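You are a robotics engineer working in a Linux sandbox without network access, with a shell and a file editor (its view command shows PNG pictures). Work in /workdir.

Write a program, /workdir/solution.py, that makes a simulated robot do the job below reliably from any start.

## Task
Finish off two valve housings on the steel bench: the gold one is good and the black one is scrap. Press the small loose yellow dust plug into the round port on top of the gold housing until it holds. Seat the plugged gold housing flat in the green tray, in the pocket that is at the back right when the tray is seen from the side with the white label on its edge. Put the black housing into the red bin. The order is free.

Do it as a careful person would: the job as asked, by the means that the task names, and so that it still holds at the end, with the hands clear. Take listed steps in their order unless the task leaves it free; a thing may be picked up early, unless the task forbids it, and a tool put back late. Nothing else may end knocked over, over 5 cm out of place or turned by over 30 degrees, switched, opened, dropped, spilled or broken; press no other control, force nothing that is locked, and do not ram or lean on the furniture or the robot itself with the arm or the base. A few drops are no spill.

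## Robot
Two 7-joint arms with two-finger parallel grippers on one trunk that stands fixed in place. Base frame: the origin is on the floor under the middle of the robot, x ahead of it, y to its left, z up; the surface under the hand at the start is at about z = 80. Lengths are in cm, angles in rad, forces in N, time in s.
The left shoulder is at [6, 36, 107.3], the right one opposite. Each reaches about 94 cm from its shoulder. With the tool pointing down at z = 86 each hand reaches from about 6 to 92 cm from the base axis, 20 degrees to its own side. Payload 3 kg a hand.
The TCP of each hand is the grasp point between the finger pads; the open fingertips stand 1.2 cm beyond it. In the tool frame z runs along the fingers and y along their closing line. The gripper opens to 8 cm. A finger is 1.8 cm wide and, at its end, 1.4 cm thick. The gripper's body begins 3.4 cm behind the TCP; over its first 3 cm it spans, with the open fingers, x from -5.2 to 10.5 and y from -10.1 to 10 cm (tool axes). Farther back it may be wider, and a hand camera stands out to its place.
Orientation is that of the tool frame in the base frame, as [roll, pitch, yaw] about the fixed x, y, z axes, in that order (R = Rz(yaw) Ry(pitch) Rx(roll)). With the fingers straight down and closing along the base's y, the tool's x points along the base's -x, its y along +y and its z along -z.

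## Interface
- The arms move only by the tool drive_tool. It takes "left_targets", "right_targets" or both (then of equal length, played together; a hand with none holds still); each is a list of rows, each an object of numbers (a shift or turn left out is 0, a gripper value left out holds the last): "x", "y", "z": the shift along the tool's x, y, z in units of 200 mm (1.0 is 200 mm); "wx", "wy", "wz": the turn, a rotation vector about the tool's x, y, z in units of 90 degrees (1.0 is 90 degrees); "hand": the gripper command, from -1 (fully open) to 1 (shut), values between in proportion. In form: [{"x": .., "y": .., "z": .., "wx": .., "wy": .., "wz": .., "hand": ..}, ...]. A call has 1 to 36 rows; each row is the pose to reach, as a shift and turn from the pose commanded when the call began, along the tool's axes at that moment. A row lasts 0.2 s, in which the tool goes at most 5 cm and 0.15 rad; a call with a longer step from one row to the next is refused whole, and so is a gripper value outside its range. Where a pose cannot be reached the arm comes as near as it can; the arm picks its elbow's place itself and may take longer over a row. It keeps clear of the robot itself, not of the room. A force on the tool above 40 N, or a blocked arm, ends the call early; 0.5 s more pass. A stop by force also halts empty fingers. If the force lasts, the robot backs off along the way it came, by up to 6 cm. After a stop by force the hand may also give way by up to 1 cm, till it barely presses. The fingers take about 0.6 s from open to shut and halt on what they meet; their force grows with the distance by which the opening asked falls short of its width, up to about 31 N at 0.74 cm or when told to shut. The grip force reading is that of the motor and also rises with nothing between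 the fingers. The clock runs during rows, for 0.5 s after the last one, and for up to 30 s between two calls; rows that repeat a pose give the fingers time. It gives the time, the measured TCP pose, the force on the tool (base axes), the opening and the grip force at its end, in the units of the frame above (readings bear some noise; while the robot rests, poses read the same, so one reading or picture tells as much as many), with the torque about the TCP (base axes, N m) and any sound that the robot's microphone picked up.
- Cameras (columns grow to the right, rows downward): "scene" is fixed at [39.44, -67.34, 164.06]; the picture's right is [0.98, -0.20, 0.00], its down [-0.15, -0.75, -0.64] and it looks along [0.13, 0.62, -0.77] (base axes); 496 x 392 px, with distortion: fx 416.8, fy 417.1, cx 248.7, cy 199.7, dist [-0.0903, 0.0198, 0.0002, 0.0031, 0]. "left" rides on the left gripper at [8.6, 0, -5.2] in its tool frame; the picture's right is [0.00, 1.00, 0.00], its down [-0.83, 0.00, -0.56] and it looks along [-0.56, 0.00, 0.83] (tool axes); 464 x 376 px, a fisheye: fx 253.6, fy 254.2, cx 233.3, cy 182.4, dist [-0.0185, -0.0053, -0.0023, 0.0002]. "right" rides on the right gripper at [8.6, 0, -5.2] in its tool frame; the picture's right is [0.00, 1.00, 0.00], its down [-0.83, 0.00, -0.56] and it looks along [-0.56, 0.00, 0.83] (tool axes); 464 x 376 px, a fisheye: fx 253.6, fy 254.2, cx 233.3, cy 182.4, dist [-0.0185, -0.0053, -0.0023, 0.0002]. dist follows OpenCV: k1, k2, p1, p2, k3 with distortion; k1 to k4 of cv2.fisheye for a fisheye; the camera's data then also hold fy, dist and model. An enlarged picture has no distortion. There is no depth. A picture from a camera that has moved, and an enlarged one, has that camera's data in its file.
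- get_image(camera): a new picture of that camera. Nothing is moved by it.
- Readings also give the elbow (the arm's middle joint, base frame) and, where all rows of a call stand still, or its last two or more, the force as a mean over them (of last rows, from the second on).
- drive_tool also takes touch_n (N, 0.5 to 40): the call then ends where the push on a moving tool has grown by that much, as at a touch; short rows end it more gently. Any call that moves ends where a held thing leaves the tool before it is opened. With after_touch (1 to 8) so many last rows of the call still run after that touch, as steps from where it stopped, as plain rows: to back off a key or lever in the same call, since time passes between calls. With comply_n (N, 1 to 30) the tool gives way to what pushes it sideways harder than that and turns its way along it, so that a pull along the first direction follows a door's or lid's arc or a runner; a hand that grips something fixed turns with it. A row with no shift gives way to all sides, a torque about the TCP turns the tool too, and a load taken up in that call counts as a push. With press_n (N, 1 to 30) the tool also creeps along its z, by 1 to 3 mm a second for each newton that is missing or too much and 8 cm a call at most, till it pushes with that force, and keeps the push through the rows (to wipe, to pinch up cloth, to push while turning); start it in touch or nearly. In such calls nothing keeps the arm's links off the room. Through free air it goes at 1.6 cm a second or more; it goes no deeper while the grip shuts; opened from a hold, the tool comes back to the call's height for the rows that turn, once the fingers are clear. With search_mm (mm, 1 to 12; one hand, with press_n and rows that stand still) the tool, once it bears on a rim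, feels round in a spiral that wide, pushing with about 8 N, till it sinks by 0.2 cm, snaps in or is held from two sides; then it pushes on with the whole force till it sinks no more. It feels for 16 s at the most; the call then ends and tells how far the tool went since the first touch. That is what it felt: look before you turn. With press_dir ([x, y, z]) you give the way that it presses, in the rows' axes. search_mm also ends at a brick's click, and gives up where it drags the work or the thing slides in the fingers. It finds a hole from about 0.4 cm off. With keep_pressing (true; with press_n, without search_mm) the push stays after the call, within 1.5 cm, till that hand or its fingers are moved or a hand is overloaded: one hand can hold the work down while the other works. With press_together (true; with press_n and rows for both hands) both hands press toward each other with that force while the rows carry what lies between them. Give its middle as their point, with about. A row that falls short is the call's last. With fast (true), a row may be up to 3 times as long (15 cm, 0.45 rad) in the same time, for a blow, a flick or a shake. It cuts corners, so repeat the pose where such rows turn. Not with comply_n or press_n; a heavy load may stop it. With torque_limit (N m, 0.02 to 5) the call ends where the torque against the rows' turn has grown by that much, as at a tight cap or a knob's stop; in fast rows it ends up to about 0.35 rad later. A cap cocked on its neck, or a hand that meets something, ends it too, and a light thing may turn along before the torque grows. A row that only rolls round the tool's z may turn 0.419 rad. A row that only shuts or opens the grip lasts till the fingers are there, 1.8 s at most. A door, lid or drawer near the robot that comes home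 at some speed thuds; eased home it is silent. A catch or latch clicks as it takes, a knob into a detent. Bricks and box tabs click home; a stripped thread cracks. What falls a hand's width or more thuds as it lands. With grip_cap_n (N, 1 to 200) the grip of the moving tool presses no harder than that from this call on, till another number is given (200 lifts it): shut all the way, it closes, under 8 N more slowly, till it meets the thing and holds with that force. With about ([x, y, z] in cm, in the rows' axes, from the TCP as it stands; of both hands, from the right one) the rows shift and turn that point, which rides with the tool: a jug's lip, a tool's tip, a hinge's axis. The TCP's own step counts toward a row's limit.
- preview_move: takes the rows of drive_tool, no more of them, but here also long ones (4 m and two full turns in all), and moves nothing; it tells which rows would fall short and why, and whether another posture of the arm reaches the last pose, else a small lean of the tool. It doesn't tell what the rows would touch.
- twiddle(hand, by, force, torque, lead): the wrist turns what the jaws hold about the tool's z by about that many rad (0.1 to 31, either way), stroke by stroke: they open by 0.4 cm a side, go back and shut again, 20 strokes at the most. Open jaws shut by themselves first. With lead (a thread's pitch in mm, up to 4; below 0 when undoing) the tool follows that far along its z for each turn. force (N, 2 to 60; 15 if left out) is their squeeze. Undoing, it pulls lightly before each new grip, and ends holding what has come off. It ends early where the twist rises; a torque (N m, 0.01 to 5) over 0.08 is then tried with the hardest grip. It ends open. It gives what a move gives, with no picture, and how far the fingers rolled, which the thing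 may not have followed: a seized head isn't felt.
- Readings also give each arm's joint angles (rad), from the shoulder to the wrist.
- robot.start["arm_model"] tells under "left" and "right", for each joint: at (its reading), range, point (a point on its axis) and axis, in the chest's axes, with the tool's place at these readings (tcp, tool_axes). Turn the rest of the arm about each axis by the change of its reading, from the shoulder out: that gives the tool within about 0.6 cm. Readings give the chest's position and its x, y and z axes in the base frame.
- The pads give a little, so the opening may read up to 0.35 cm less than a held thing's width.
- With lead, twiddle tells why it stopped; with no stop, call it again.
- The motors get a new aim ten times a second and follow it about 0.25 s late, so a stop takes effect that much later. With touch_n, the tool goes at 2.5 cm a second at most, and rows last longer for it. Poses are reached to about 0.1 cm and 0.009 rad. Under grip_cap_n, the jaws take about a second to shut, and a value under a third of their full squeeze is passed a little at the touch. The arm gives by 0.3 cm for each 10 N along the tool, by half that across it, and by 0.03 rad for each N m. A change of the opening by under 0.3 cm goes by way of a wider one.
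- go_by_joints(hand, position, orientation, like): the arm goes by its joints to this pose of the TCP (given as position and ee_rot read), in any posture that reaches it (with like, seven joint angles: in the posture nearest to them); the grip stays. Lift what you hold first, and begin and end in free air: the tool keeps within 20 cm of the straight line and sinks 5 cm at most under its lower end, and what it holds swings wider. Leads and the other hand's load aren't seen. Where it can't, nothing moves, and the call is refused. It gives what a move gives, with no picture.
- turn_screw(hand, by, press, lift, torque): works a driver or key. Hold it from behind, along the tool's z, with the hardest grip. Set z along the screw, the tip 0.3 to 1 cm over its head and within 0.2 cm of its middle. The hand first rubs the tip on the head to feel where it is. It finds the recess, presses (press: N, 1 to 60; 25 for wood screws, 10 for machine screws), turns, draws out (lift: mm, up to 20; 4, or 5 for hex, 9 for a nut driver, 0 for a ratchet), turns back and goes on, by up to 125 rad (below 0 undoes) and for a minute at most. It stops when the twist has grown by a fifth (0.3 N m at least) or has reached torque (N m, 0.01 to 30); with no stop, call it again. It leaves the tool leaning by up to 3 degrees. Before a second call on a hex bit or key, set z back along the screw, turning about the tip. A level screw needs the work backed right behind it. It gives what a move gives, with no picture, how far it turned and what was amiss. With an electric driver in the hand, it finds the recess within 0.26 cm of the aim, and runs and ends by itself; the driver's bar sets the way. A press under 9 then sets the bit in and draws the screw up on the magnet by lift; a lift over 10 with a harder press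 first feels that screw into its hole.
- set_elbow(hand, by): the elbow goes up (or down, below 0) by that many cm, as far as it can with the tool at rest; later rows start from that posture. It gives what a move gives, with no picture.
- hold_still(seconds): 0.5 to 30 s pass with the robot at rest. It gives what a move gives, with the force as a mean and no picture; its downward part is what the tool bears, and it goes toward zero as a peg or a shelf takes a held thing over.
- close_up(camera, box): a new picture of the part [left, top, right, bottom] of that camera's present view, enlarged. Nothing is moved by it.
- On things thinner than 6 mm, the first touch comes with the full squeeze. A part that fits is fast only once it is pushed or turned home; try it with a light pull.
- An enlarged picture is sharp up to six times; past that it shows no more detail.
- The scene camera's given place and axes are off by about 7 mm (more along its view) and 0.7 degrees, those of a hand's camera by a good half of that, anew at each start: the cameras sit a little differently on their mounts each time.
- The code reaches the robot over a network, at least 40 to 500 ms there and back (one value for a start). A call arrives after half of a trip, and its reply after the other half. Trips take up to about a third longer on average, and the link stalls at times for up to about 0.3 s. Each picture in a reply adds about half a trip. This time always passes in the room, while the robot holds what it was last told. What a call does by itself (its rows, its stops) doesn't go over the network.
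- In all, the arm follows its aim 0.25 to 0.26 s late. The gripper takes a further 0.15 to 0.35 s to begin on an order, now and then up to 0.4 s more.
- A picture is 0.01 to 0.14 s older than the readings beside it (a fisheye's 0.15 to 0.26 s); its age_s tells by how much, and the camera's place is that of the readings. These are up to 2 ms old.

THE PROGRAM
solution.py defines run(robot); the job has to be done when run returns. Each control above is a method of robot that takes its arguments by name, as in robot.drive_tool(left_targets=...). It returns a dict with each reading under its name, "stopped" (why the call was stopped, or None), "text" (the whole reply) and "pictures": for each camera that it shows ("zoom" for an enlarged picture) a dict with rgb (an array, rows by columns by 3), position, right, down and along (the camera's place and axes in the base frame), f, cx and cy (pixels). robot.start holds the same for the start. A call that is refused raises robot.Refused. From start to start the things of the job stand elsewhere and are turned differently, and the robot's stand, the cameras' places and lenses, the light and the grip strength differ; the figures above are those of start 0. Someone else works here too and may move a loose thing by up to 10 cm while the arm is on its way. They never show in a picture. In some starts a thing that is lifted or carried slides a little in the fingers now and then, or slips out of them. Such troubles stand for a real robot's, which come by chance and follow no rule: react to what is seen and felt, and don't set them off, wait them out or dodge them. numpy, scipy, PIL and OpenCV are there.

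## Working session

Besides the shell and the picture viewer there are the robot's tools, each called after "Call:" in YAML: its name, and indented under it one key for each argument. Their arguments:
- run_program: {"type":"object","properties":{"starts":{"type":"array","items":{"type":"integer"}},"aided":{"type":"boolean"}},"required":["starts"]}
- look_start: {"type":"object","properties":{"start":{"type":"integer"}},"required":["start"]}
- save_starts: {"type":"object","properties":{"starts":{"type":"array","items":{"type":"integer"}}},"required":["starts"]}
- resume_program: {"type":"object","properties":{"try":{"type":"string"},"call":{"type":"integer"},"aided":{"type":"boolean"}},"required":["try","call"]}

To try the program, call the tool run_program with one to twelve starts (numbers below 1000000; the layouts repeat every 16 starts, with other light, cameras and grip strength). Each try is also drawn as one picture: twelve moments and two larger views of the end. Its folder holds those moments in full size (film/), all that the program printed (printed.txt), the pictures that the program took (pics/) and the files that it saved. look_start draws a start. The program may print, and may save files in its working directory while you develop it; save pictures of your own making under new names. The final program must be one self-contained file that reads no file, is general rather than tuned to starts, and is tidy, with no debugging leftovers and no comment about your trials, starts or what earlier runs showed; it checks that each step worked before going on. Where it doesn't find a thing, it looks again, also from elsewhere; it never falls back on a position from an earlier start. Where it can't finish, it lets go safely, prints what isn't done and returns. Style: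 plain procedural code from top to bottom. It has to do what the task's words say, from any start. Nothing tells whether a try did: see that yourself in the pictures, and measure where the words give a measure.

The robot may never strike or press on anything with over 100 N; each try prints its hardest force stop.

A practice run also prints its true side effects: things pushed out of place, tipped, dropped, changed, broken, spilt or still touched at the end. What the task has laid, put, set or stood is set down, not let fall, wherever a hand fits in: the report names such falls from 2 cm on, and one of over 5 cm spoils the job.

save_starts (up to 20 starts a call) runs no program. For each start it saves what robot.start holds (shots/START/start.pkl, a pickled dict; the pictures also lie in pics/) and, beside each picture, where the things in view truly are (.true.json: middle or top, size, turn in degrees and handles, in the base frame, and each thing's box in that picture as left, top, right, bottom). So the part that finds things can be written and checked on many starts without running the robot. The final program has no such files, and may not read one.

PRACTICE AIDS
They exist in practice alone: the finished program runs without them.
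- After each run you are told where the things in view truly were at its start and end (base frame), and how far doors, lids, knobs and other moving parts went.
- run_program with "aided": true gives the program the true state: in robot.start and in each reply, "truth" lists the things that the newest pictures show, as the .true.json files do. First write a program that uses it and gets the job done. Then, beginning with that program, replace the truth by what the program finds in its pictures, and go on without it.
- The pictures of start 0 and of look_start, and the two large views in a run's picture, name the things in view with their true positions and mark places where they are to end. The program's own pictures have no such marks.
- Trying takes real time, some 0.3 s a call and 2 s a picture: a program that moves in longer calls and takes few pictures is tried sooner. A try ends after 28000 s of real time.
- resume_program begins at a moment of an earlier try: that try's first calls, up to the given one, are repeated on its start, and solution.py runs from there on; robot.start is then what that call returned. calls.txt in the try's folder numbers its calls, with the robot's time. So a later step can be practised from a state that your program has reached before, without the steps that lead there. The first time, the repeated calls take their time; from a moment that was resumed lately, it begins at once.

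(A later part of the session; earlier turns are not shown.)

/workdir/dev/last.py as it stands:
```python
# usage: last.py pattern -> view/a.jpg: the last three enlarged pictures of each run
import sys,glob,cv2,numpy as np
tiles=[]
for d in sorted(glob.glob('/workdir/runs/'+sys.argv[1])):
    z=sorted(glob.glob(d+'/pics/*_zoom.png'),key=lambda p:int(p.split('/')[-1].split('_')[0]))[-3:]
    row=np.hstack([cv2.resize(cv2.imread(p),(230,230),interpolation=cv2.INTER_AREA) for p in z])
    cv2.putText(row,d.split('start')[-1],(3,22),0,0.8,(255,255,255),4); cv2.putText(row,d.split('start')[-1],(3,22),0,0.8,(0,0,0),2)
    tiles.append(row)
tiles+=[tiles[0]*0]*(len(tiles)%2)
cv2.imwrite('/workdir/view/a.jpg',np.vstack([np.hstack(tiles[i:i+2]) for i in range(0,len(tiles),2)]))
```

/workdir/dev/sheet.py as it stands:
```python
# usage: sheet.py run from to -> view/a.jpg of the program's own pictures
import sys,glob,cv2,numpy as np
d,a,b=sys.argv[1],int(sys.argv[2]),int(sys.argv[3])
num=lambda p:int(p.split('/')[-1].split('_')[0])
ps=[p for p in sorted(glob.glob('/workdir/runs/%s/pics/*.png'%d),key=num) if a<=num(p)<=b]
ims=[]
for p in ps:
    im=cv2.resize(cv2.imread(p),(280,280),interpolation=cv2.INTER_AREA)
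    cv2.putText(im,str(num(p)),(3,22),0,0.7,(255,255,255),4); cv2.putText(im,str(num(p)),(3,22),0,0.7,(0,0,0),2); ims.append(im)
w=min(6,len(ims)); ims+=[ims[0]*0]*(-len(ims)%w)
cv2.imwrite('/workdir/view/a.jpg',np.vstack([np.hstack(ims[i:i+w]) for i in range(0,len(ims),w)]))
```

View /workdir/view/b.jpg

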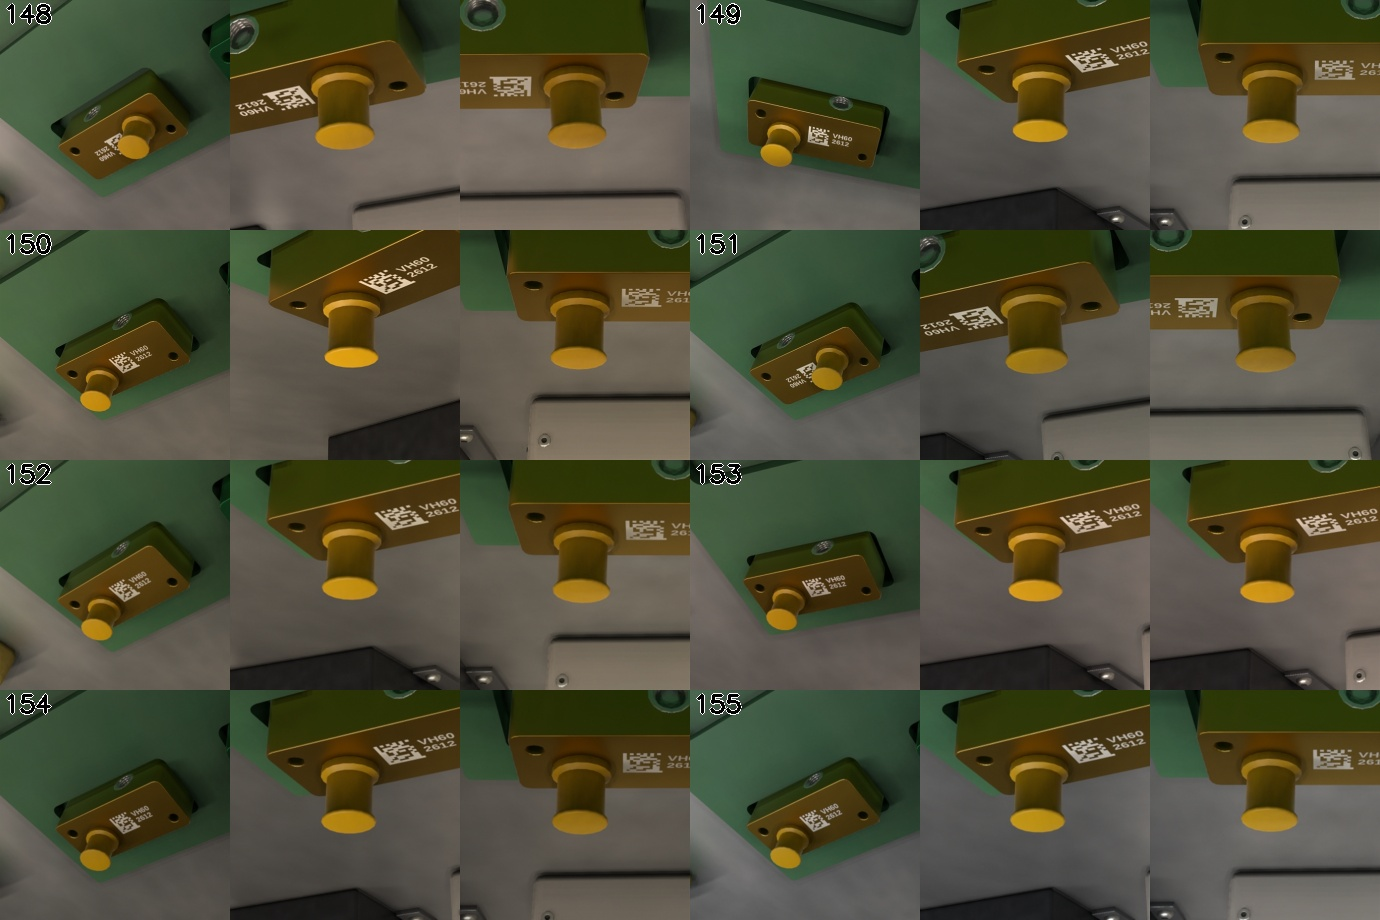

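Call:
run_program:
  starts: [156,157,158,159,160,161,162,163,164,165,166,170]

```text
start 156: the program ran to its end; ended at 219 s after 134 calls; force stops 0; side effects: none; picture: runs/045_start156/film.png
truly, at the start (base frame, cm): valve housing middle [51.9, 6.3, 81.1], turned 108.0 degrees; green tray fourth pocket top [79.6, 5.2, 80.8], turned -92.0 degrees; valve housing middle [58.2, 1.7, 81.1], turned -67.0 degrees; reject bin top [59.4, -45.8, 80.4], turned 9.0 degrees; code reader middle [77.4, -19.9, 88.3], turned -160.0 degrees; reject bin middle [59.4, -45.8, 86.2], turned 9.0 degrees; dust plug middle [54.0, 18.0, 81.0], turned -90.0 degrees; valve housing middle [72.5, 27.2, 81.9], turned -89.0 degrees; dust plug middle [79.8, 15.9, 83.5], turned -92.0 degrees; valve housing middle [80.0, 14.6, 81.9], turned -92.0 degrees; part tray middle [76.2, 10.0, 80.8], turned -92.0 degrees; valve housing middle [79.7, 27.4, 81.9], turned -89.0 degrees; sponge middle [76.0, -9.0, 81.6]; valve housing middle [72.3, 36.6, 81.9], turned -89.0 degrees
truly, at the end (base frame, cm): valve housing middle [79.6, 5.2, 81.9], turned 88.0 degrees; green tray fourth pocket top [79.6, 5.2, 80.8], turned -92.0 degrees; valve housing middle [58.9, -48.4, 81.5], turned -170.0 degrees; reject bin top [59.4, -45.8, 80.4], turned 9.0 degrees; reject bin middle [59.4, -45.8, 86.2], turned 9.0 degrees; cell lamp switch middle [74.5, 48.2, 86.7], turned to 90.0 degrees (shut 0.0, open 90.0); valve housing middle [72.3, 36.6, 81.9], turned -89.0 degrees; start button middle [74.5, 53.2, 86.2], slid to -0.0 (shut 0.0, open 0.4)
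truly, parts that move: cell lamp switch turns from 0 (shut) to 90 (open) degrees: 90 at the start, 90 to 90 on the way, 90 at the end; start button slides from 0 (shut) to 4 (open) mm: -0 at the start, -0 to -0 on the way, -0 at the end; reset button slides from 0 (shut) to 4 (open) mm: -0 at the start, -0 to -0 on the way, -0 at the end; test button slides from 0 (shut) to 4 (open) mm: -0 at the start, -0 to -0 on the way, -0 at the end; gauge plunger slides from 0 (shut) to 29 (open) mm: -0 at the start, -0 to -0 on the way, -0 at the end; tools drawer slides from 0 (shut) to 400 (open) mm: 0 at the start, 0 to 0 on the way, 0 at the end; ultrasonic bath timer knob turns from 0 (shut) to 270 (open) degrees: 0 at the start, 0 to 0 on the way, 0 at the end; ultrasonic bath power button slides from 0 (shut) to 2 (open) mm: -0 at the start, -0 to -0 on the way, -0 at the end
The job is done.

start 157: the program ran to its end; ended at 329 s after 186 calls; force stops 0; side effects: none; picture: runs/045_start157/film.png
truly, at the start (base frame, cm): valve housing middle [69.9, 1.4, 81.1], turned 72.0 degrees; green tray fourth pocket top [84.6, 5.2, 80.8], turned -92.0 degrees; valve housing middle [63.4, -6.8, 81.1], turned 71.0 degrees; reject bin top [54.6, -25.7, 80.4], turned -174.0 degrees; reject bin middle [54.6, -25.7, 86.2], turned -174.0 degrees; code reader middle [82.4, -19.9, 88.3], turned -160.0 degrees; dust plug middle [59.0, 18.0, 81.0], turned -90.0 degrees; sponge middle [81.0, -9.0, 81.6]; route card middle [79.0, -37.0, 80.1], turned -87.0 degrees
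truly, at the end (base frame, cm): valve housing middle [84.6, 5.1, 81.9], turned 88.0 degrees; green tray fourth pocket top [84.6, 5.2, 80.8], turned -92.0 degrees; valve housing middle [52.8, -23.5, 81.5], turned -175.0 degrees; reject bin top [54.6, -25.7, 80.4], turned -174.0 degrees; reject bin middle [54.6, -25.7, 86.2], turned -174.0 degrees
truly, parts that move: test button slides from 0 (shut) to 4 (open) mm: -0 at the start, -0 to -0 on the way, -0 at the end; tools drawer slides from 0 (shut) to 400 (open) mm: 0 at the start, 0 to 0 on the way, 0 at the end; ultrasonic bath timer knob turns from 0 (shut) to 270 (open) degrees: 0 at the start, 0 to 0 on the way, 0 at the end; spares drawer slides from 0 (shut) to 400 (open) mm: 0 at the start, 0 to 0 on the way, 0 at the end; cell lamp switch turns from 0 (shut) to 90 (open) degrees: 90 at the start, 90 to 90 on the way, 90 at the end; start button slides from 0 (shut) to 4 (open) mm: -0 at the start, -0 to -0 on the way, -0 at the end; reset button slides from 0 (shut) to 4 (open) mm: -0 at the start, -0 to -0 on the way, -0 at the end; tester clamp turns from 0 (shut) to 100 (open) degrees: 100 at the start, 100 to 100 on the way, 100 at the end
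Could not put the black housing into the bin this time: the black housing slipped out of the fingers
Could not press the plug into the gold housing this time: the plug has shifted too far in the fingers
The job is done.

start 158: the program ran to its end; ended at 348 s after 213 calls; force stops 0; side effects: none; picture: runs/045_start158/film.png
truly, at the start (base frame, cm): valve housing middle [50.8, 4.3, 81.1], turned 19.0 degrees; green tray fourth pocket top [79.6, 10.2, 80.8], turned -92.0 degrees; valve housing middle [60.0, -2.7, 81.1], turned -159.0 degrees; reject bin top [52.4, -26.2, 80.4], turned -119.0 degrees; reject bin middle [52.4, -26.2, 86.2], turned -119.0 degrees; code reader middle [77.4, -14.9, 88.3], turned -160.0 degrees; dust plug middle [54.0, 23.0, 81.0], turned -90.0 degrees; route card middle [74.0, -32.0, 80.1], turned -87.0 degrees; valve housing middle [72.5, 32.2, 81.9], turned -89.0 degrees; rubber stamp middle [85.0, -29.0, 83.9], turned -86.0 degrees; sponge middle [76.0, -4.0, 81.6]; dust plug middle [79.8, 20.9, 83.5], turned -92.0 degrees
truly, at the end (base frame, cm): valve housing middle [79.6, 10.1, 81.9], turned -92.0 degrees; green tray fourth pocket top [79.6, 10.2, 80.8], turned -92.0 degrees; valve housing middle [49.4, -27.4, 83.4], turned -125.0 degrees; reject bin top [52.4, -26.2, 80.4], turned -119.0 degrees; reject bin middle [52.4, -26.2, 86.2], turned -119.0 degrees; cell lamp switch middle [74.5, 53.2, 86.7], turned to 90.0 degrees (shut 0.0, open 90.0); valve housing middle [72.3, 41.6, 81.9], turned -89.0 degrees; valve housing middle [72.5, 32.2, 81.9], turned -89.0 degrees
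truly, parts that move: cell lamp switch turns from 0 (shut) to 90 (open) degrees: 90 at the start, 90 to 90 on the way, 90 at the end; test button slides from 0 (shut) to 4 (open) mm: -0 at the start, -0 to -0 on the way, -0 at the end; tools drawer slides from 0 (shut) to 400 (open) mm: 0 at the start, 0 to 0 on the way, 0 at the end; spares drawer slides from 0 (shut) to 400 (open) mm: 0 at the start, 0 to 0 on the way, 0 at the end; start button slides from 0 (shut) to 4 (open) mm: -0 at the start, -0 to -0 on the way, -0 at the end; reset button slides from 0 (shut) to 4 (open) mm: -0 at the start, -0 to -0 on the way, -0 at the end; tester clamp turns from 0 (shut) to 100 (open) degrees: 100 at the start, 100 to 100 on the way, 100 at the end; gauge plunger slides from 0 (shut) to 29 (open) mm: -0 at the start, -0 to -0 on the way, -0 at the end
Could not put the black housing into the bin this time: the black housing slipped out of the fingers
Could not seat the gold housing in the tray this time: the gold housing slipped out of the fingers
Could not seat the gold housing in the tray this time: the gold housing slipped out of the fingers
Could not seat the gold housing in the tray this time: the gold housing slipped out of the fingers
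Could not seat the gold housing in the tray this time: the gold housing slipped out of the fingers
The job is done.

start 159: the program ran to its end; ended at 389 s after 211 calls; force stops 0; side effects: none; picture: runs/045_start159/film.png
truly, at the start (base frame, cm): valve housing middle [47.0, 1.1, 81.1], turned 14.0 degrees; green tray fourth pocket top [74.6, 5.2, 80.8], turned -92.0 degrees; valve housing middle [39.8, -9.2, 81.1], turned 109.0 degrees; reject bin top [48.3, -22.0, 80.4], turned 90.0 degrees; reject bin middle [48.3, -22.0, 86.2], turned 90.0 degrees; valve housing middle [67.5, 27.2, 81.9], turned -89.0 degrees; dust plug middle [49.0, 18.0, 81.0], turned -90.0 degrees; dust plug middle [74.8, 15.9, 83.5], turned -92.0 degrees; code reader middle [72.4, -19.9, 88.3], turned -160.0 degrees; valve housing middle [75.0, 14.6, 81.9], turned -92.0 degrees; valve housing middle [74.7, 27.4, 81.9], turned -89.0 degrees; part tray middle [71.2, 10.0, 80.8], turned -92.0 degrees; valve housing middle [67.3, 36.6, 81.9], turned -89.0 degrees; part tray middle [71.0, 32.0, 80.8], turned -89.0 degrees
truly, at the end (base frame, cm): valve housing middle [74.7, 5.1, 81.9], turned -92.0 degrees; green tray fourth pocket top [74.6, 5.2, 80.8], turned -92.0 degrees; valve housing middle [50.6, -25.4, 81.5], turned 91.0 degrees; reject bin top [48.3, -22.0, 80.4], turned 90.0 degrees; cell lamp switch middle [69.5, 48.2, 86.7], turned to 90.0 degrees (shut 0.0, open 90.0); reject bin middle [48.3, -22.0, 86.2], turned 90.0 degrees; start button middle [69.5, 53.2, 86.2], slid to -0.0 (shut 0.0, open 0.4); valve housing middle [67.3, 36.6, 81.9], turned -89.0 degrees; reset button middle [69.5, 57.8, 86.2], slid to -0.0 (shut 0.0, open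 0.4); valve housing middle [67.5, 27.2, 81.9], turned -89.0 degrees; route card middle [69.0, -37.0, 80.1], turned -87.0 degrees; ink pad middle [73.0, -52.0, 80.8], turned -93.0 degrees; part tray middle [71.0, 32.0, 80.8], turned -89.0 degrees; shuttle switch middle [69.5, 63.2, 86.7], turned to 0.0 degrees (shut 0.0, open 90.0); code reader middle [72.4, -19.9, 88.3], turned -160.0 degrees
truly, parts that move: cell lamp switch turns from 0 (shut) to 90 (open) degrees: 90 at the start, 90 to 90 on the way, 90 at the end; start button slides from 0 (shut) to 4 (open) mm: -0 at the start, -0 to -0 on the way, -0 at the end; reset button slides from 0 (shut) to 4 (open) mm: -0 at the start, -0 to -0 on the way, -0 at the end; shuttle switch turns from 0 (shut) to 90 (open) degrees: 0 at the start, 0 to 0 on the way, 0 at the end; test button slides from 0 (shut) to 4 (open) mm: -0 at the start, -0 to -0 on the way, -0 at the end; gauge plunger slides from 0 (shut) to 29 (open) mm: -0 at the start, -0 to -0 on the way, -0 at the end; tester clamp turns from 0 (shut) to 100 (open) degrees: 100 at the start, 100 to 100 on the way, 100 at the end; parts scale tare button slides from 0 (shut) to 2 (open) mm: -0 at the start, -0 to -0 on the way, -0 at the end
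Could not seat the gold housing in the tray this time: the gold housing slipped out of the fingers
Could not seat the gold housing in the tray this time: the gold housing slipped out of the fingers
The job is done.

start 160: the program ran to its end; ended at 218 s after 131 calls; force stops 0; side effects: none; picture: runs/045_start160/film.png
truly, at the start (base frame, cm): valve housing middle [64.8, 8.2, 81.1], turned -96.0 degrees; green tray fourth pocket top [79.6, 5.2, 80.8], turned -92.0 degrees; valve housing middle [62.6, -5.6, 81.1], turned 95.0 degrees; reject bin top [56.1, -29.0, 80.4], turned -45.0 degrees; reject bin middle [56.1, -29.0, 86.2], turned -45.0 degrees; code reader middle [77.4, -19.9, 88.3], turned -160.0 degrees; valve housing middle [72.5, 27.2, 81.9], turned -88.0 degrees; dust plug middle [54.0, 18.0, 81.0], turned -90.0 degrees; dust plug middle [79.8, 15.9, 83.5], turned -92.0 degrees; valve housing middle [79.7, 27.4, 81.9], turned -88.0 degrees; valve housing middle [72.3, 36.6, 81.9], turned -88.0 degrees; valve housing middle [80.0, 14.6, 81.9], turned -92.0 degrees; sponge middle [76.0, -9.0, 81.6]; part tray middle [76.0, 32.0, 80.8], turned -88.0 degrees; part tray middle [76.2, 10.0, 80.8], turned -92.0 degrees; cell lamp switch middle [74.5, 48.2, 86.7], turned to 90.0 degrees (shut 0.0, open 90.0)
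truly, at the end (base frame, cm): valve housing middle [79.5, 5.2, 81.9], turned -91.0 degrees; green tray fourth pocket top [79.6, 5.2, 80.8], turned -92.0 degrees; valve housing middle [52.3, -28.4, 81.5], turned 46.0 degrees; reject bin top [56.1, -29.0, 80.4], turned -45.0 degrees; reject bin middle [56.1, -29.0, 86.2], turned -45.0 degrees; cell lamp switch middle [74.5, 48.2, 86.7], turned to 90.0 degrees (shut 0.0, open 90.0); valve housing middle [72.3, 36.6, 81.9], turned -88.0 degrees; start button middle [74.5, 53.2, 86.2], slid to -0.0 (shut 0.0, open 0.4); reset button middle [74.5, 57.8, 86.2], slid to -0.0 (shut 0.0, open 0.4)
truly, parts that move: cell lamp switch turns from 0 (shut) to 90 (open) degrees: 90 at the start, 90 to 90 on the way, 90 at the end; start button slides from 0 (shut) to 4 (open) mm: -0 at the start, -0 to -0 on the way, -0 at the end; reset button slides from 0 (shut) to 4 (open) mm: -0 at the start, -0 to -0 on the way, -0 at the end; gauge plunger slides from 0 (shut) to 29 (open) mm: -0 at the start, -0 to -0 on the way, -0 at the end; test button slides from 0 (shut) to 4 (open) mm: -0 at the start, -0 to -0 on the way, -0 at the end; tools drawer slides from 0 (shut) to 400 (open) mm: 0 at the start, 0 to 0 on the way, 0 at the end; spares drawer slides from 0 (shut) to 400 (open) mm: 0 at the start, 0 to 0 on the way, 0 at the end; ultrasonic bath timer knob turns from 0 (shut) to 270 (open) degrees: 0 at the start, 0 to 0 on the way, 0 at the end
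The job is done.

start 161: the program ran to its end; ended at 331 s after 181 calls; force stops 0; side effects: none; picture: runs/045_start161/film.png
truly, at the start (base frame, cm): valve housing middle [63.3, 7.6, 81.1], turned 12.0 degrees; green tray fourth pocket top [79.6, 5.2, 80.8], turned -92.0 degrees; valve housing middle [52.0, 0.1, 81.1], turned 1.0 degrees; reject bin top [51.4, -34.2, 80.4], turned -160.0 degrees; reject bin middle [51.4, -34.2, 86.2], turned -160.0 degrees; code reader middle [77.4, -19.9, 88.3], turned -160.0 degrees; route card middle [74.0, -37.0, 80.1], turned -87.0 degrees; dust plug middle [54.0, 18.0, 81.0], turned -90.0 degrees; rubber stamp middle [85.0, -34.0, 83.9], turned -86.0 degrees; sponge middle [76.0, -9.0, 81.6]; valve housing middle [72.5, 27.2, 81.9], turned -88.0 degrees
truly, at the end (base frame, cm): valve housing middle [79.7, 5.1, 81.9], turned 88.0 degrees; green tray fourth pocket top [79.6, 5.2, 80.8], turned -92.0 degrees; valve housing middle [49.7, -32.5, 81.5], turned 19.0 degrees; reject bin top [51.4, -34.2, 80.4], turned -160.0 degrees; reject bin middle [51.4, -34.2, 86.2], turned -160.0 degrees; cell lamp switch middle [74.5, 48.2, 86.7], turned to 90.0 degrees (shut 0.0, open 90.0); valve housing middle [72.3, 36.6, 81.9], turned -88.0 degrees; start button middle [74.5, 53.2, 86.2], slid to -0.0 (shut 0.0, open 0.4)
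truly, parts that move: cell lamp switch turns from 0 (shut) to 90 (open) degrees: 90 at the start, 90 to 90 on the way, 90 at the end; start button slides from 0 (shut) to 4 (open) mm: -0 at the start, -0 to -0 on the way, -0 at the end; reset button slides from 0 (shut) to 4 (open) mm: -0 at the start, -0 to -0 on the way, -0 at the end; tools drawer slides from 0 (shut) to 400 (open) mm: 0 at the start, 0 to 0 on the way, 0 at the end; spares drawer slides from 0 (shut) to 400 (open) mm: 0 at the start, 0 to 0 on the way, 0 at the end; test button slides from 0 (shut) to 4 (open) mm: -0 at the start, -0 to -0 on the way, -0 at the end; tester clamp turns from 0 (shut) to 100 (open) degrees: 100 at the start, 100 to 100 on the way, 100 at the end; gauge plunger slides from 0 (shut) to 29 (open) mm: -0 at the start, -0 to -0 on the way, -0 at the end
Could not put the black housing into the bin this time: the black housing slipped out of the fingers
Could not put the black housing into the bin this time: the black housing slipped out of the fingers
The job is done.

start 162: the program ran to its end; ended at 271 s after 131 calls; force stops 0; side effects: none; picture: runs/045_start162/film.png
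truly, at the start (base frame, cm): valve housing middle [51.1, -5.3, 81.1], turned -134.0 degrees; green tray fourth pocket top [79.6, 0.2, 80.8], turned -92.0 degrees; valve housing middle [58.2, -14.6, 81.1], turned -62.0 degrees; reject bin top [54.9, -44.3, 80.4], turned -18.0 degrees; reject bin middle [54.9, -44.3, 86.2], turned -18.0 degrees; code reader middle [77.4, -24.9, 88.3], turned -160.0 degrees; dust plug middle [54.0, 13.0, 81.0], turned -90.0 degrees; valve housing middle [72.5, 22.2, 81.9], turned -88.0 degrees; valve housing middle [72.3, 31.6, 81.9], turned -88.0 degrees
truly, at the end (base frame, cm): valve housing middle [79.7, 0.2, 81.9], turned 88.0 degrees; green tray fourth pocket top [79.6, 0.2, 80.8], turned -92.0 degrees; valve housing middle [53.2, -46.3, 81.5], turned -16.0 degrees; reject bin top [54.9, -44.3, 80.4], turned -18.0 degrees; reject bin middle [54.9, -44.3, 86.2], turned -18.0 degrees; cell lamp switch middle [74.5, 43.2, 86.7], turned to 90.0 degrees (shut 0.0, open 90.0); start button middle [74.5, 48.2, 86.2], slid to -0.0 (shut 0.0, open 0.4); reset button middle [74.5, 52.8, 86.2], slid to -0.0 (shut 0.0, open 0.4); valve housing middle [72.3, 31.6, 81.9], turned -88.0 degrees; shuttle switch middle [74.5, 58.2, 86.7], turned to 0.0 degrees (shut 0.0, open 90.0)
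truly, parts that move: cell lamp switch turns from 0 (shut) to 90 (open) degrees: 90 at the start, 90 to 90 on the way, 90 at the end; start button slides from 0 (shut) to 4 (open) mm: -0 at the start, -0 to -0 on the way, -0 at the end; reset button slides from 0 (shut) to 4 (open) mm: -0 at the start, -0 to -0 on the way, -0 at the end; shuttle switch turns from 0 (shut) to 90 (open) degrees: 0 at the start, 0 to 0 on the way, 0 at the end; gauge plunger slides from 0 (shut) to 29 (open) mm: -0 at the start, -0 to -0 on the way, -0 at the end; test button slides from 0 (shut) to 4 (open) mm: -0 at the start, -0 to -0 on the way, -0 at the end; tools drawer slides from 0 (shut) to 400 (open) mm: 0 at the start, 0 to 0 on the way, 0 at the end; spares drawer slides from 0 (shut) to 400 (open) mm: 0 at the start, 0 to 0 on the way, 0 at the end
The job is done.

start 163: the program ran to its end; ended at 224 s after 133 calls; force stops 0; side effects: none; picture: runs/045_start163/film.png
truly, at the start (base frame, cm): valve housing middle [62.7, -7.0, 81.1], turned -19.0 degrees; green tray fourth pocket top [84.6, 0.2, 80.8], turned -92.0 degrees; valve housing middle [54.1, -11.5, 81.1], turned 70.0 degrees; reject bin top [58.8, -40.9, 80.4], turned -8.0 degrees; reject bin middle [58.8, -40.9, 86.2], turned -8.0 degrees; code reader middle [82.4, -24.9, 88.3], turned -160.0 degrees; route card middle [79.0, -42.0, 80.1], turned -87.0 degrees; dust plug middle [59.0, 13.0, 81.0], turned -90.0 degrees
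truly, at the end (base frame, cm): valve housing middle [84.6, 0.1, 81.9], turned 88.0 degrees; green tray fourth pocket top [84.6, 0.2, 80.8], turned -92.0 degrees; valve housing middle [57.7, -43.1, 81.5], turned -7.0 degrees; reject bin top [58.8, -40.9, 80.4], turned -8.0 degrees; reject bin middle [58.8, -40.9, 86.2], turned -8.0 degrees; cell lamp switch middle [79.5, 43.2, 86.7], turned to 90.0 degrees (shut 0.0, open 90.0)
truly, parts that move: cell lamp switch turns from 0 (shut) to 90 (open) degrees: 90 at the start, 90 to 90 on the way, 90 at the end; tools drawer slides from 0 (shut) to 400 (open) mm: 0 at the start, 0 to 0 on the way, 0 at the end; spares drawer slides from 0 (shut) to 400 (open) mm: 0 at the start, 0 to 0 on the way, 0 at the end; ultrasonic bath timer knob turns from 0 (shut) to 270 (open) degrees: 0 at the start, 0 to 0 on the way, 0 at the end; test button slides from 0 (shut) to 4 (open) mm: -0 at the start, -0 to -0 on the way, -0 at the end; start button slides from 0 (shut) to 4 (open) mm: -0 at the start, -0 to -0 on the way, -0 at the end; reset button slides from 0 (shut) to 4 (open) mm: -0 at the start, -0 to -0 on the way, -0 at the end; gauge plunger slides from 0 (shut) to 29 (open) mm: -0 at the start, -0 to -0 on the way, -0 at the end
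The job is done.

start 164: the program ran to its end; ended at 224 s after 131 calls; force stops 0; side effects: none; picture: runs/045_start164/film.png
truly, at the start (base frame, cm): valve housing middle [55.0, 6.3, 81.1], turned -44.0 degrees; green tray fourth pocket top [74.6, 5.2, 80.8], turned -92.0 degrees; valve housing middle [39.4, -0.1, 81.1], turned -75.0 degrees; reject bin top [54.2, -39.5, 80.4], turned -9.0 degrees; reject bin middle [54.2, -39.5, 86.2], turned -9.0 degrees; code reader middle [72.4, -19.9, 88.3], turned -160.0 degrees; dust plug middle [49.0, 18.0, 81.0], turned -90.0 degrees; route card middle [69.0, -37.0, 80.1], turned -87.0 degrees; sponge middle [71.0, -9.0, 81.6]; valve housing middle [67.5, 27.2, 81.9], turned -89.0 degrees
truly, at the end (base frame, cm): valve housing middle [74.7, 5.1, 81.9], turned -92.0 degrees; green tray fourth pocket top [74.6, 5.2, 80.8], turned -92.0 degrees; valve housing middle [52.6, -41.7, 81.5], turned 171.0 degrees; reject bin top [54.2, -39.5, 80.4], turned -9.0 degrees; reject bin middle [54.2, -39.5, 86.2], turned -9.0 degrees; cell lamp switch middle [69.5, 48.2, 86.7], turned to 90.0 degrees (shut 0.0, open 90.0); start button middle [69.5, 53.2, 86.2], slid to -0.0 (shut 0.0, open 0.4); valve housing middle [67.3, 36.6, 81.9], turned -89.0 degrees; reset button middle [69.5, 57.8, 86.2], slid to -0.0 (shut 0.0, open 0.4); valve housing middle [67.5, 27.2, 81.9], turned -89.0 degrees; route card middle [69.0, -37.0, 80.1], turned -87.0 degrees; part tray middle [71.0, 32.0, 80.8], turned -89.0 degrees; ink pad middle [73.0, -52.0, 80.8], turned -93.0 degrees; shuttle switch middle [69.5, 63.2, 86.7], turned to 0.0 degrees (shut 0.0, open 90.0); code reader middle [72.4, -19.9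, 88.3], turned -160.0 degrees
truly, parts that move: cell lamp switch turns from 0 (shut) to 90 (open) degrees: 90 at the start, 90 to 90 on the way, 90 at the end; start button slides from 0 (shut) to 4 (open) mm: -0 at the start, -0 to -0 on the way, -0 at the end; reset button slides from 0 (shut) to 4 (open) mm: -0 at the start, -0 to -0 on the way, -0 at the end; shuttle switch turns from 0 (shut) to 90 (open) degrees: 0 at the start, 0 to 0 on the way, 0 at the end; ultrasonic bath timer knob turns from 0 (shut) to 270 (open) degrees: 0 at the start, 0 to 0 on the way, 0 at the end; ultrasonic bath power button slides from 0 (shut) to 2 (open) mm: -0 at the start, -0 to -0 on the way, -0 at the end; spray bottle trigger turns from 0 (shut) to 20 (open) degrees: -0 at the start, -0 to -0 on the way, -0 at the end; test button slides from 0 (shut) to 4 (open) mm: -0 at the start, -0 to -0 on the way, -0 at the end
The job is done.

start 165: the program ran to its end; ended at 210 s after 132 calls; force stops 0; side effects: none; picture: runs/045_start165/film.png
truly, at the start (base frame, cm): valve housing middle [61.6, 7.9, 81.1], turned 170.0 degrees; green tray fourth pocket top [84.6, 5.2, 80.8], turned -92.0 degrees; valve housing middle [49.6, 0.8, 81.1], turned 129.0 degrees; reject bin top [56.9, -28.3, 80.4], turned -164.0 degrees; reject bin middle [56.9, -28.3, 86.2], turned -164.0 degrees; code reader middle [82.4, -19.9, 88.3], turned -160.0 degrees; dust plug middle [59.0, 18.0, 81.0], turned -90.0 degrees; sponge middle [81.0, -9.0, 81.6]
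truly, at the end (base frame, cm): valve housing middle [84.7, 5.1, 81.9], turned 88.0 degrees; green tray fourth pocket top [84.6, 5.2, 80.8], turned -92.0 degrees; valve housing middle [55.3, -26.2, 81.5], turned 16.0 degrees; reject bin top [56.9, -28.3, 80.4], turned -164.0 degrees; reject bin middle [56.9, -28.3, 86.2], turned -164.0 degrees
truly, parts that move: tools drawer slides from 0 (shut) to 400 (open) mm: 0 at the start, 0 to 0 on the way, 0 at the end; spares drawer slides from 0 (shut) to 400 (open) mm: 0 at the start, 0 to 0 on the way, 0 at the end; cell lamp switch turns from 0 (shut) to 90 (open) degrees: 90 at the start, 90 to 90 on the way, 90 at the end; start button slides from 0 (shut) to 4 (open) mm: -0 at the start, -0 to -0 on the way, -0 at the end; reset button slides from 0 (shut) to 4 (open) mm: -0 at the start, -0 to -0 on the way, -0 at the end
The job is done.

start 166: the program ran to its end; ended at 472 s after 264 calls; force stops 0; side effects: none; picture: runs/045_start166/film.png
truly, at the start (base frame, cm): valve housing middle [59.5, 2.4, 81.1], turned 107.0 degrees; green tray fourth pocket top [74.6, 10.2, 80.8], turned -92.0 degrees; valve housing middle [39.8, -2.1, 81.1], turned 43.0 degrees; reject bin top [54.0, -23.3, 80.4], turned 2.0 degrees; reject bin middle [54.0, -23.3, 86.2], turned 2.0 degrees; code reader middle [72.4, -14.9, 88.3], turned -160.0 degrees; dust plug middle [49.0, 23.0, 81.0], turned -90.0 degrees; route card middle [69.0, -32.0, 80.1], turned -87.0 degrees; sponge middle [71.0, -4.0, 81.6]
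truly, at the end (base frame, cm): valve housing middle [74.6, 10.1, 81.9], turned 89.0 degrees; green tray fourth pocket top [74.6, 10.2, 80.8], turned -92.0 degrees; valve housing middle [53.3, -25.8, 81.5], turned -177.0 degrees; reject bin top [54.0, -23.3, 80.4], turned 2.0 degrees; reject bin middle [54.0, -23.3, 86.2], turned 2.0 degrees; cell lamp switch middle [69.5, 53.2, 86.7], turned to 90.0 degrees (shut 0.0, open 90.0); valve housing middle [67.3, 41.6, 81.9], turned -89.0 degrees; valve housing middle [67.5, 32.2, 81.9], turned -89.0 degrees; start button middle [69.5, 58.2, 86.2], slid to -0.0 (shut 0.0, open 0.4); ink pad middle [73.0, -47.0, 80.8], turned -93.0 degrees; part tray middle [71.0, 37.0, 80.8], turned -89.0 degrees; route card middle [69.0, -32.0, 80.1], turned -87.0 degrees; reset button middle [69.5, 62.8, 86.2], slid to -0.0 (shut 0.0, open 0.4)
truly, parts that move: cell lamp switch turns from 0 (shut) to 90 (open) degrees: 90 at the start, 90 to 90 on the way, 90 at the end; start button slides from 0 (shut) to 4 (open) mm: -0 at the start, -0 to -0 on the way, -0 at the end; reset button slides from 0 (shut) to 4 (open) mm: -0 at the start, -0 to -0 on the way, -0 at the end; ultrasonic bath timer knob turns from 0 (shut) to 270 (open) degrees: 0 at the start, 0 to 0 on the way, 0 at the end; test button slides from 0 (shut) to 4 (open) mm: -0 at the start, -0 to -0 on the way, -0 at the end; gauge plunger slides from 0 (shut) to 29 (open) mm: -0 at the start, -0 to -0 on the way, -0 at the end; tools drawer slides from 0 (shut) to 400 (open) mm: 0 at the start, 0 to 0 on the way, 0 at the end; tester clamp turns from 0 (shut) to 100 (open) degrees: 100 at the start, 100 to 100 on the way, 100 at the end
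Could not press the plug into the gold housing this time: the plug slipped out of the fingers
Could not press the plug into the gold housing this time: the gold housing is no longer where it was seen
The job is done.

start 170: the program ran to its end; ended at 220 s after 134 calls; force stops 0; side effects: none; picture: runs/045_start170/film.png
truly, at the start (base frame, cm): valve housing middle [43.8, 12.8, 81.1], turned 84.0 degrees; green tray fourth pocket top [79.6, 10.2, 80.8], turned -92.0 degrees; valve housing middle [45.6, 1.4, 81.1], turned 155.0 degrees; reject bin top [54.4, -20.5, 80.4], turned 75.0 degrees; reject bin middle [54.4, -20.5, 86.2], turned 75.0 degrees; code reader middle [77.4, -14.9, 88.3], turned -160.0 degrees; sponge middle [76.0, -4.0, 81.6]; route card middle [74.0, -32.0, 80.1], turned -87.0 degrees; dust plug middle [54.0, 23.0, 81.0], turned -90.0 degrees; rubber stamp middle [85.0, -29.0, 83.9], turned -86.0 degrees
truly, at the end (base frame, cm): valve housing middle [79.6, 10.2, 81.9], turned 88.0 degrees; green tray fourth pocket top [79.6, 10.2, 80.8], turned -92.0 degrees; valve housing middle [56.2, -22.6, 81.5], turned -104.0 degrees; reject bin top [54.4, -20.5, 80.4], turned 75.0 degrees; reject bin middle [54.4, -20.5, 86.2], turned 75.0 degrees; cell lamp switch middle [74.5, 53.2, 86.7], turned to 90.0 degrees (shut 0.0, open 90.0); valve housing middle [72.3, 41.6, 81.9], turned -89.0 degrees; valve housing middle [72.5, 32.2, 81.9], turned -89.0 degrees
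truly, parts that move: cell lamp switch turns from 0 (shut) to 90 (open) degrees: 90 at the start, 90 to 90 on the way, 90 at the end; tools drawer slides from 0 (shut) to 400 (open) mm: 0 at the start, 0 to 0 on the way, 0 at the end; ultrasonic bath timer knob turns from 0 (shut) to 270 (open) degrees: 0 at the start, 0 to 0 on the way, 0 at the end; start button slides from 0 (shut) to 4 (open) mm: -0 at the start, -0 to -0 on the way, -0 at the end; reset button slides from 0 (shut) to 4 (open) mm: -0 at the start, -0 to -0 on the way, -0 at the end; test button slides from 0 (shut) to 4 (open) mm: -0 at the start, -0 to -0 on the way, -0 at the end; gauge plunger slides from 0 (shut) to 29 (open) mm: -0 at the start, -0 to -0 on the way, -0 at the end; tester clamp turns from 0 (shut) to 100 (open) degrees: 100 at the start, 100 to 100 on the way, 100 at the end
The job is done.
```

```bash
cd /workdir; python3 dev/last.py '045_*'; python3 -c "
import cv2; im=cv2.imread('view/a.jpg'); cv2.imwrite('view/b.jpg',cv2.resize(im,None,fx=.8,fy=.8,interpolation=cv2.INTER_AREA))"; ls runs/045_start166/pics/*.png | sed 's/.*\///; s/.png//' | tr '\n' ' '
```

```text
000_left 000_right 000_scene 003_left 004_right 005_right 006_left 008_zoom 009_left 010_zoom 011_right 012_zoom 013_left 014_zoom 017_right 018_zoom 020_zoom 023_zoom 026_zoom 028_zoom 032_right 039_zoom 043_zoom 052_zoom 063_zoom 064_right 068_left 069_zoom 071_zoom 074_zoom 076_zoom 079_zoom 083_left 084_zoom 085_left 086_zoom 088_zoom 092_zoom 096_zoom 101_zoom 108_left 110_zoom 112_zoom 114_left 115_zoom 119_zoom 122_zoom 125_left 126_zoom 129_zoom 132_zoom 136_zoom 149_left 150_zoom 152_zoom 154_left 155_zoom 156_left 157_zoom 160_zoom 164_zoom 167_zoom 181_left 182_zoom 184_zoom 186_left 187_zoom 188_left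 189_zoom 190_zoom 193_left 194_zoom 196_zoom 200_zoom 203_zoom 209_zoom 213_zoom 214_zoom 218_zoom 220_zoom 224_zoom 233_left 234_zoom 236_zoom 239_left 240_zoom 242_zoom 244_zoom 247_zoom 251_zoom 257_zoom 259_zoom 267_left 268_zoom 269_left 270_zoom 272_zoom 275_zoom 278_zoom 285_zoom 286_zoom 293_left 294_zoom 295_left 296_zoom 299_zoom 301_zoom 303_zoom 
```

View /workdir/view/b.jpg

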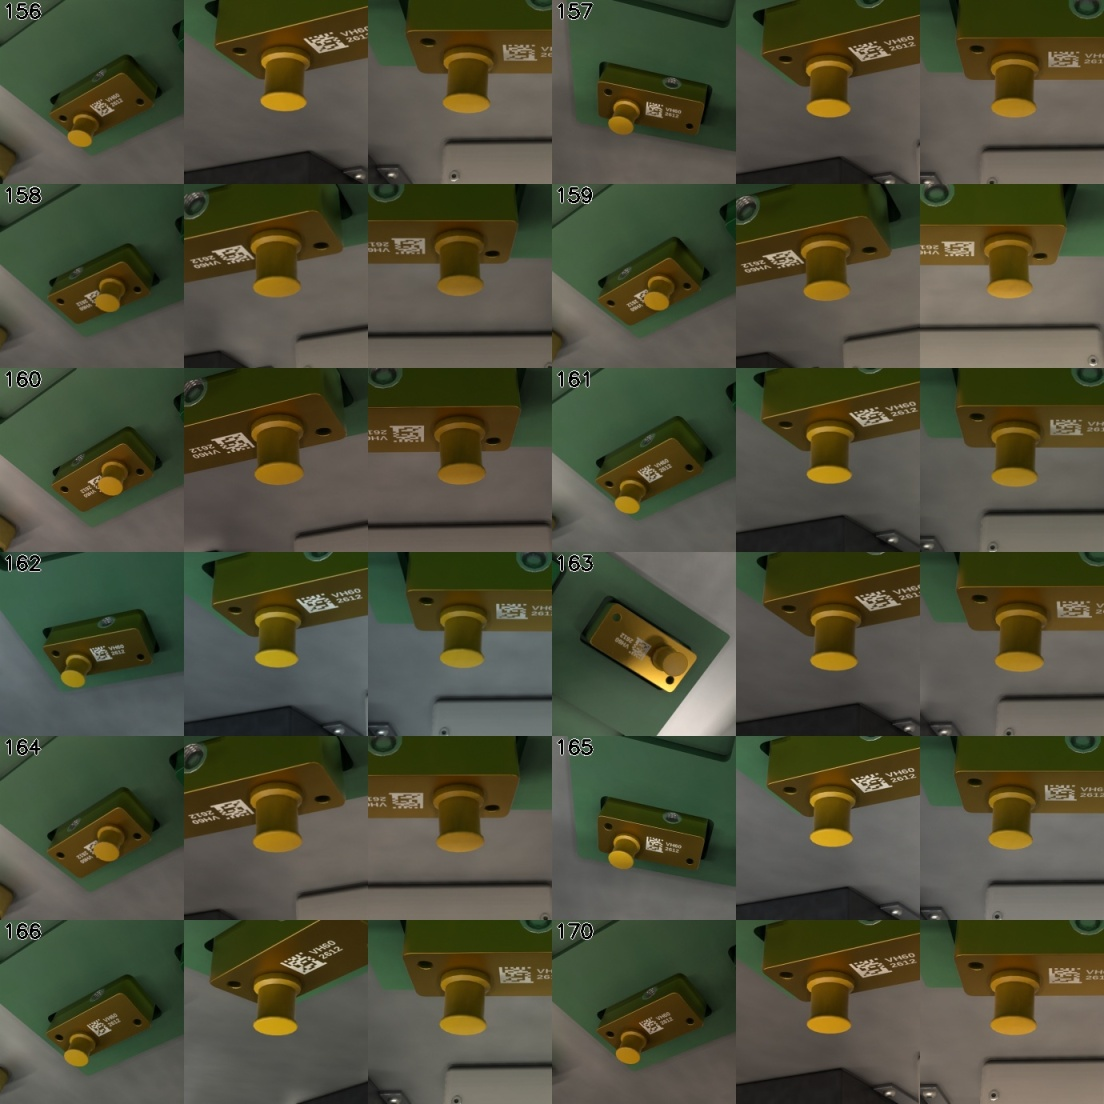

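```bash
cd /workdir && python3 dev/sheet.py 045_start166 209 259 && python3 -c "
import cv2; im=cv2.imread('view/a.jpg'); cv2.imwrite('view/b.jpg',cv2.resize(im,None,fx=.85,fy=.85,interpolation=cv2.INTER_AREA))"
```

```text
(no output)
```

View /workdir/view/b.jpg

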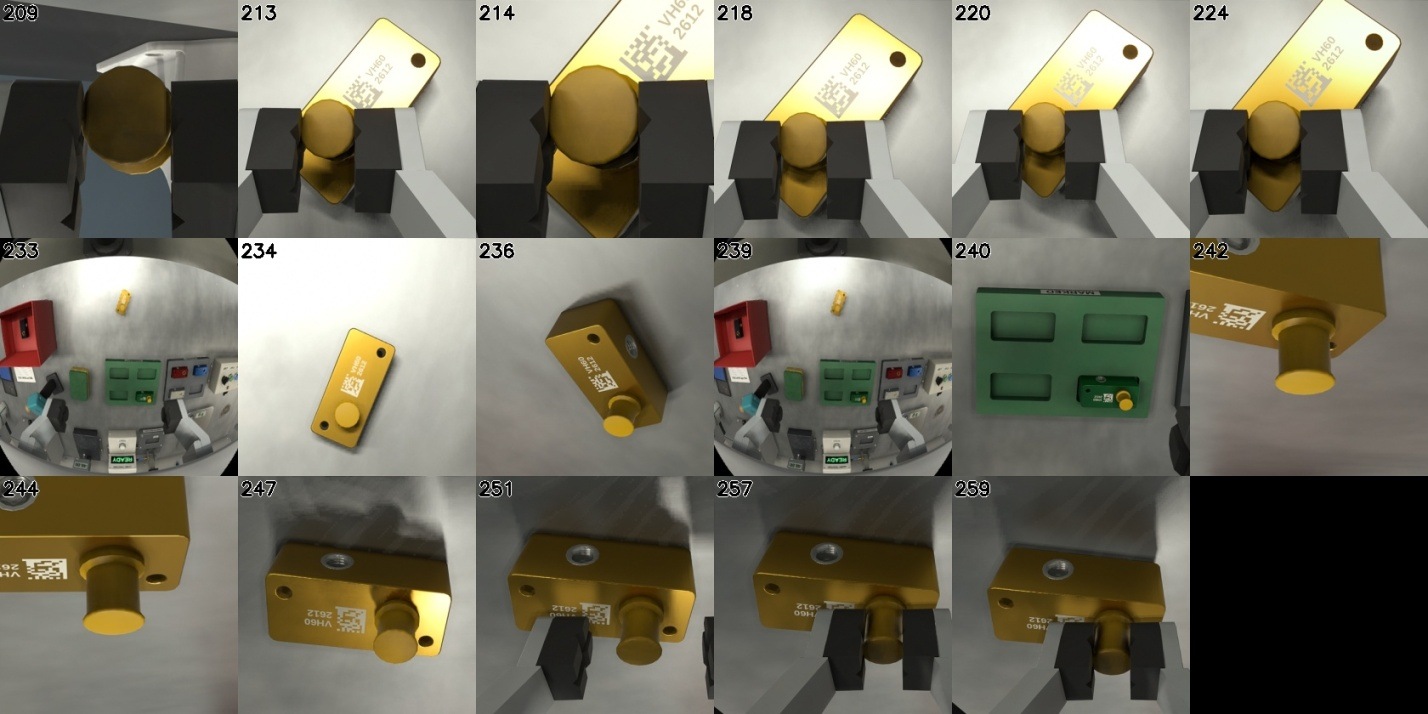

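```bash
cd /workdir && cmp solution.py dev/main_v7.py && cmp solution.py runs/045_start170/solution.py && echo "same file as tested"; grep -nE "open\(|pickle|truth|import (os|sys|time)|start [0-9]" solution.py; python3 -m pyflakes solution.py 2>&1 | head -3; cat runs/04[345]_start*/printed.txt | sed 's/Could not.*this time: //' | sort | uniq -c; grep -l "slipped" runs/04[345]_start*/printed.txt | wc -l
```

```text
same file as tested
python3.13: No module named pyflakes
     28 The job is done.
      2 the black housing is no longer where it was seen
     10 the black housing slipped out of the fingers
      1 the gold housing is no longer where it was seen
     13 the gold housing slipped out of the fingers
      1 the plug has shifted too far in the fingers
      1 the plug slipped out of the fingers
12
```

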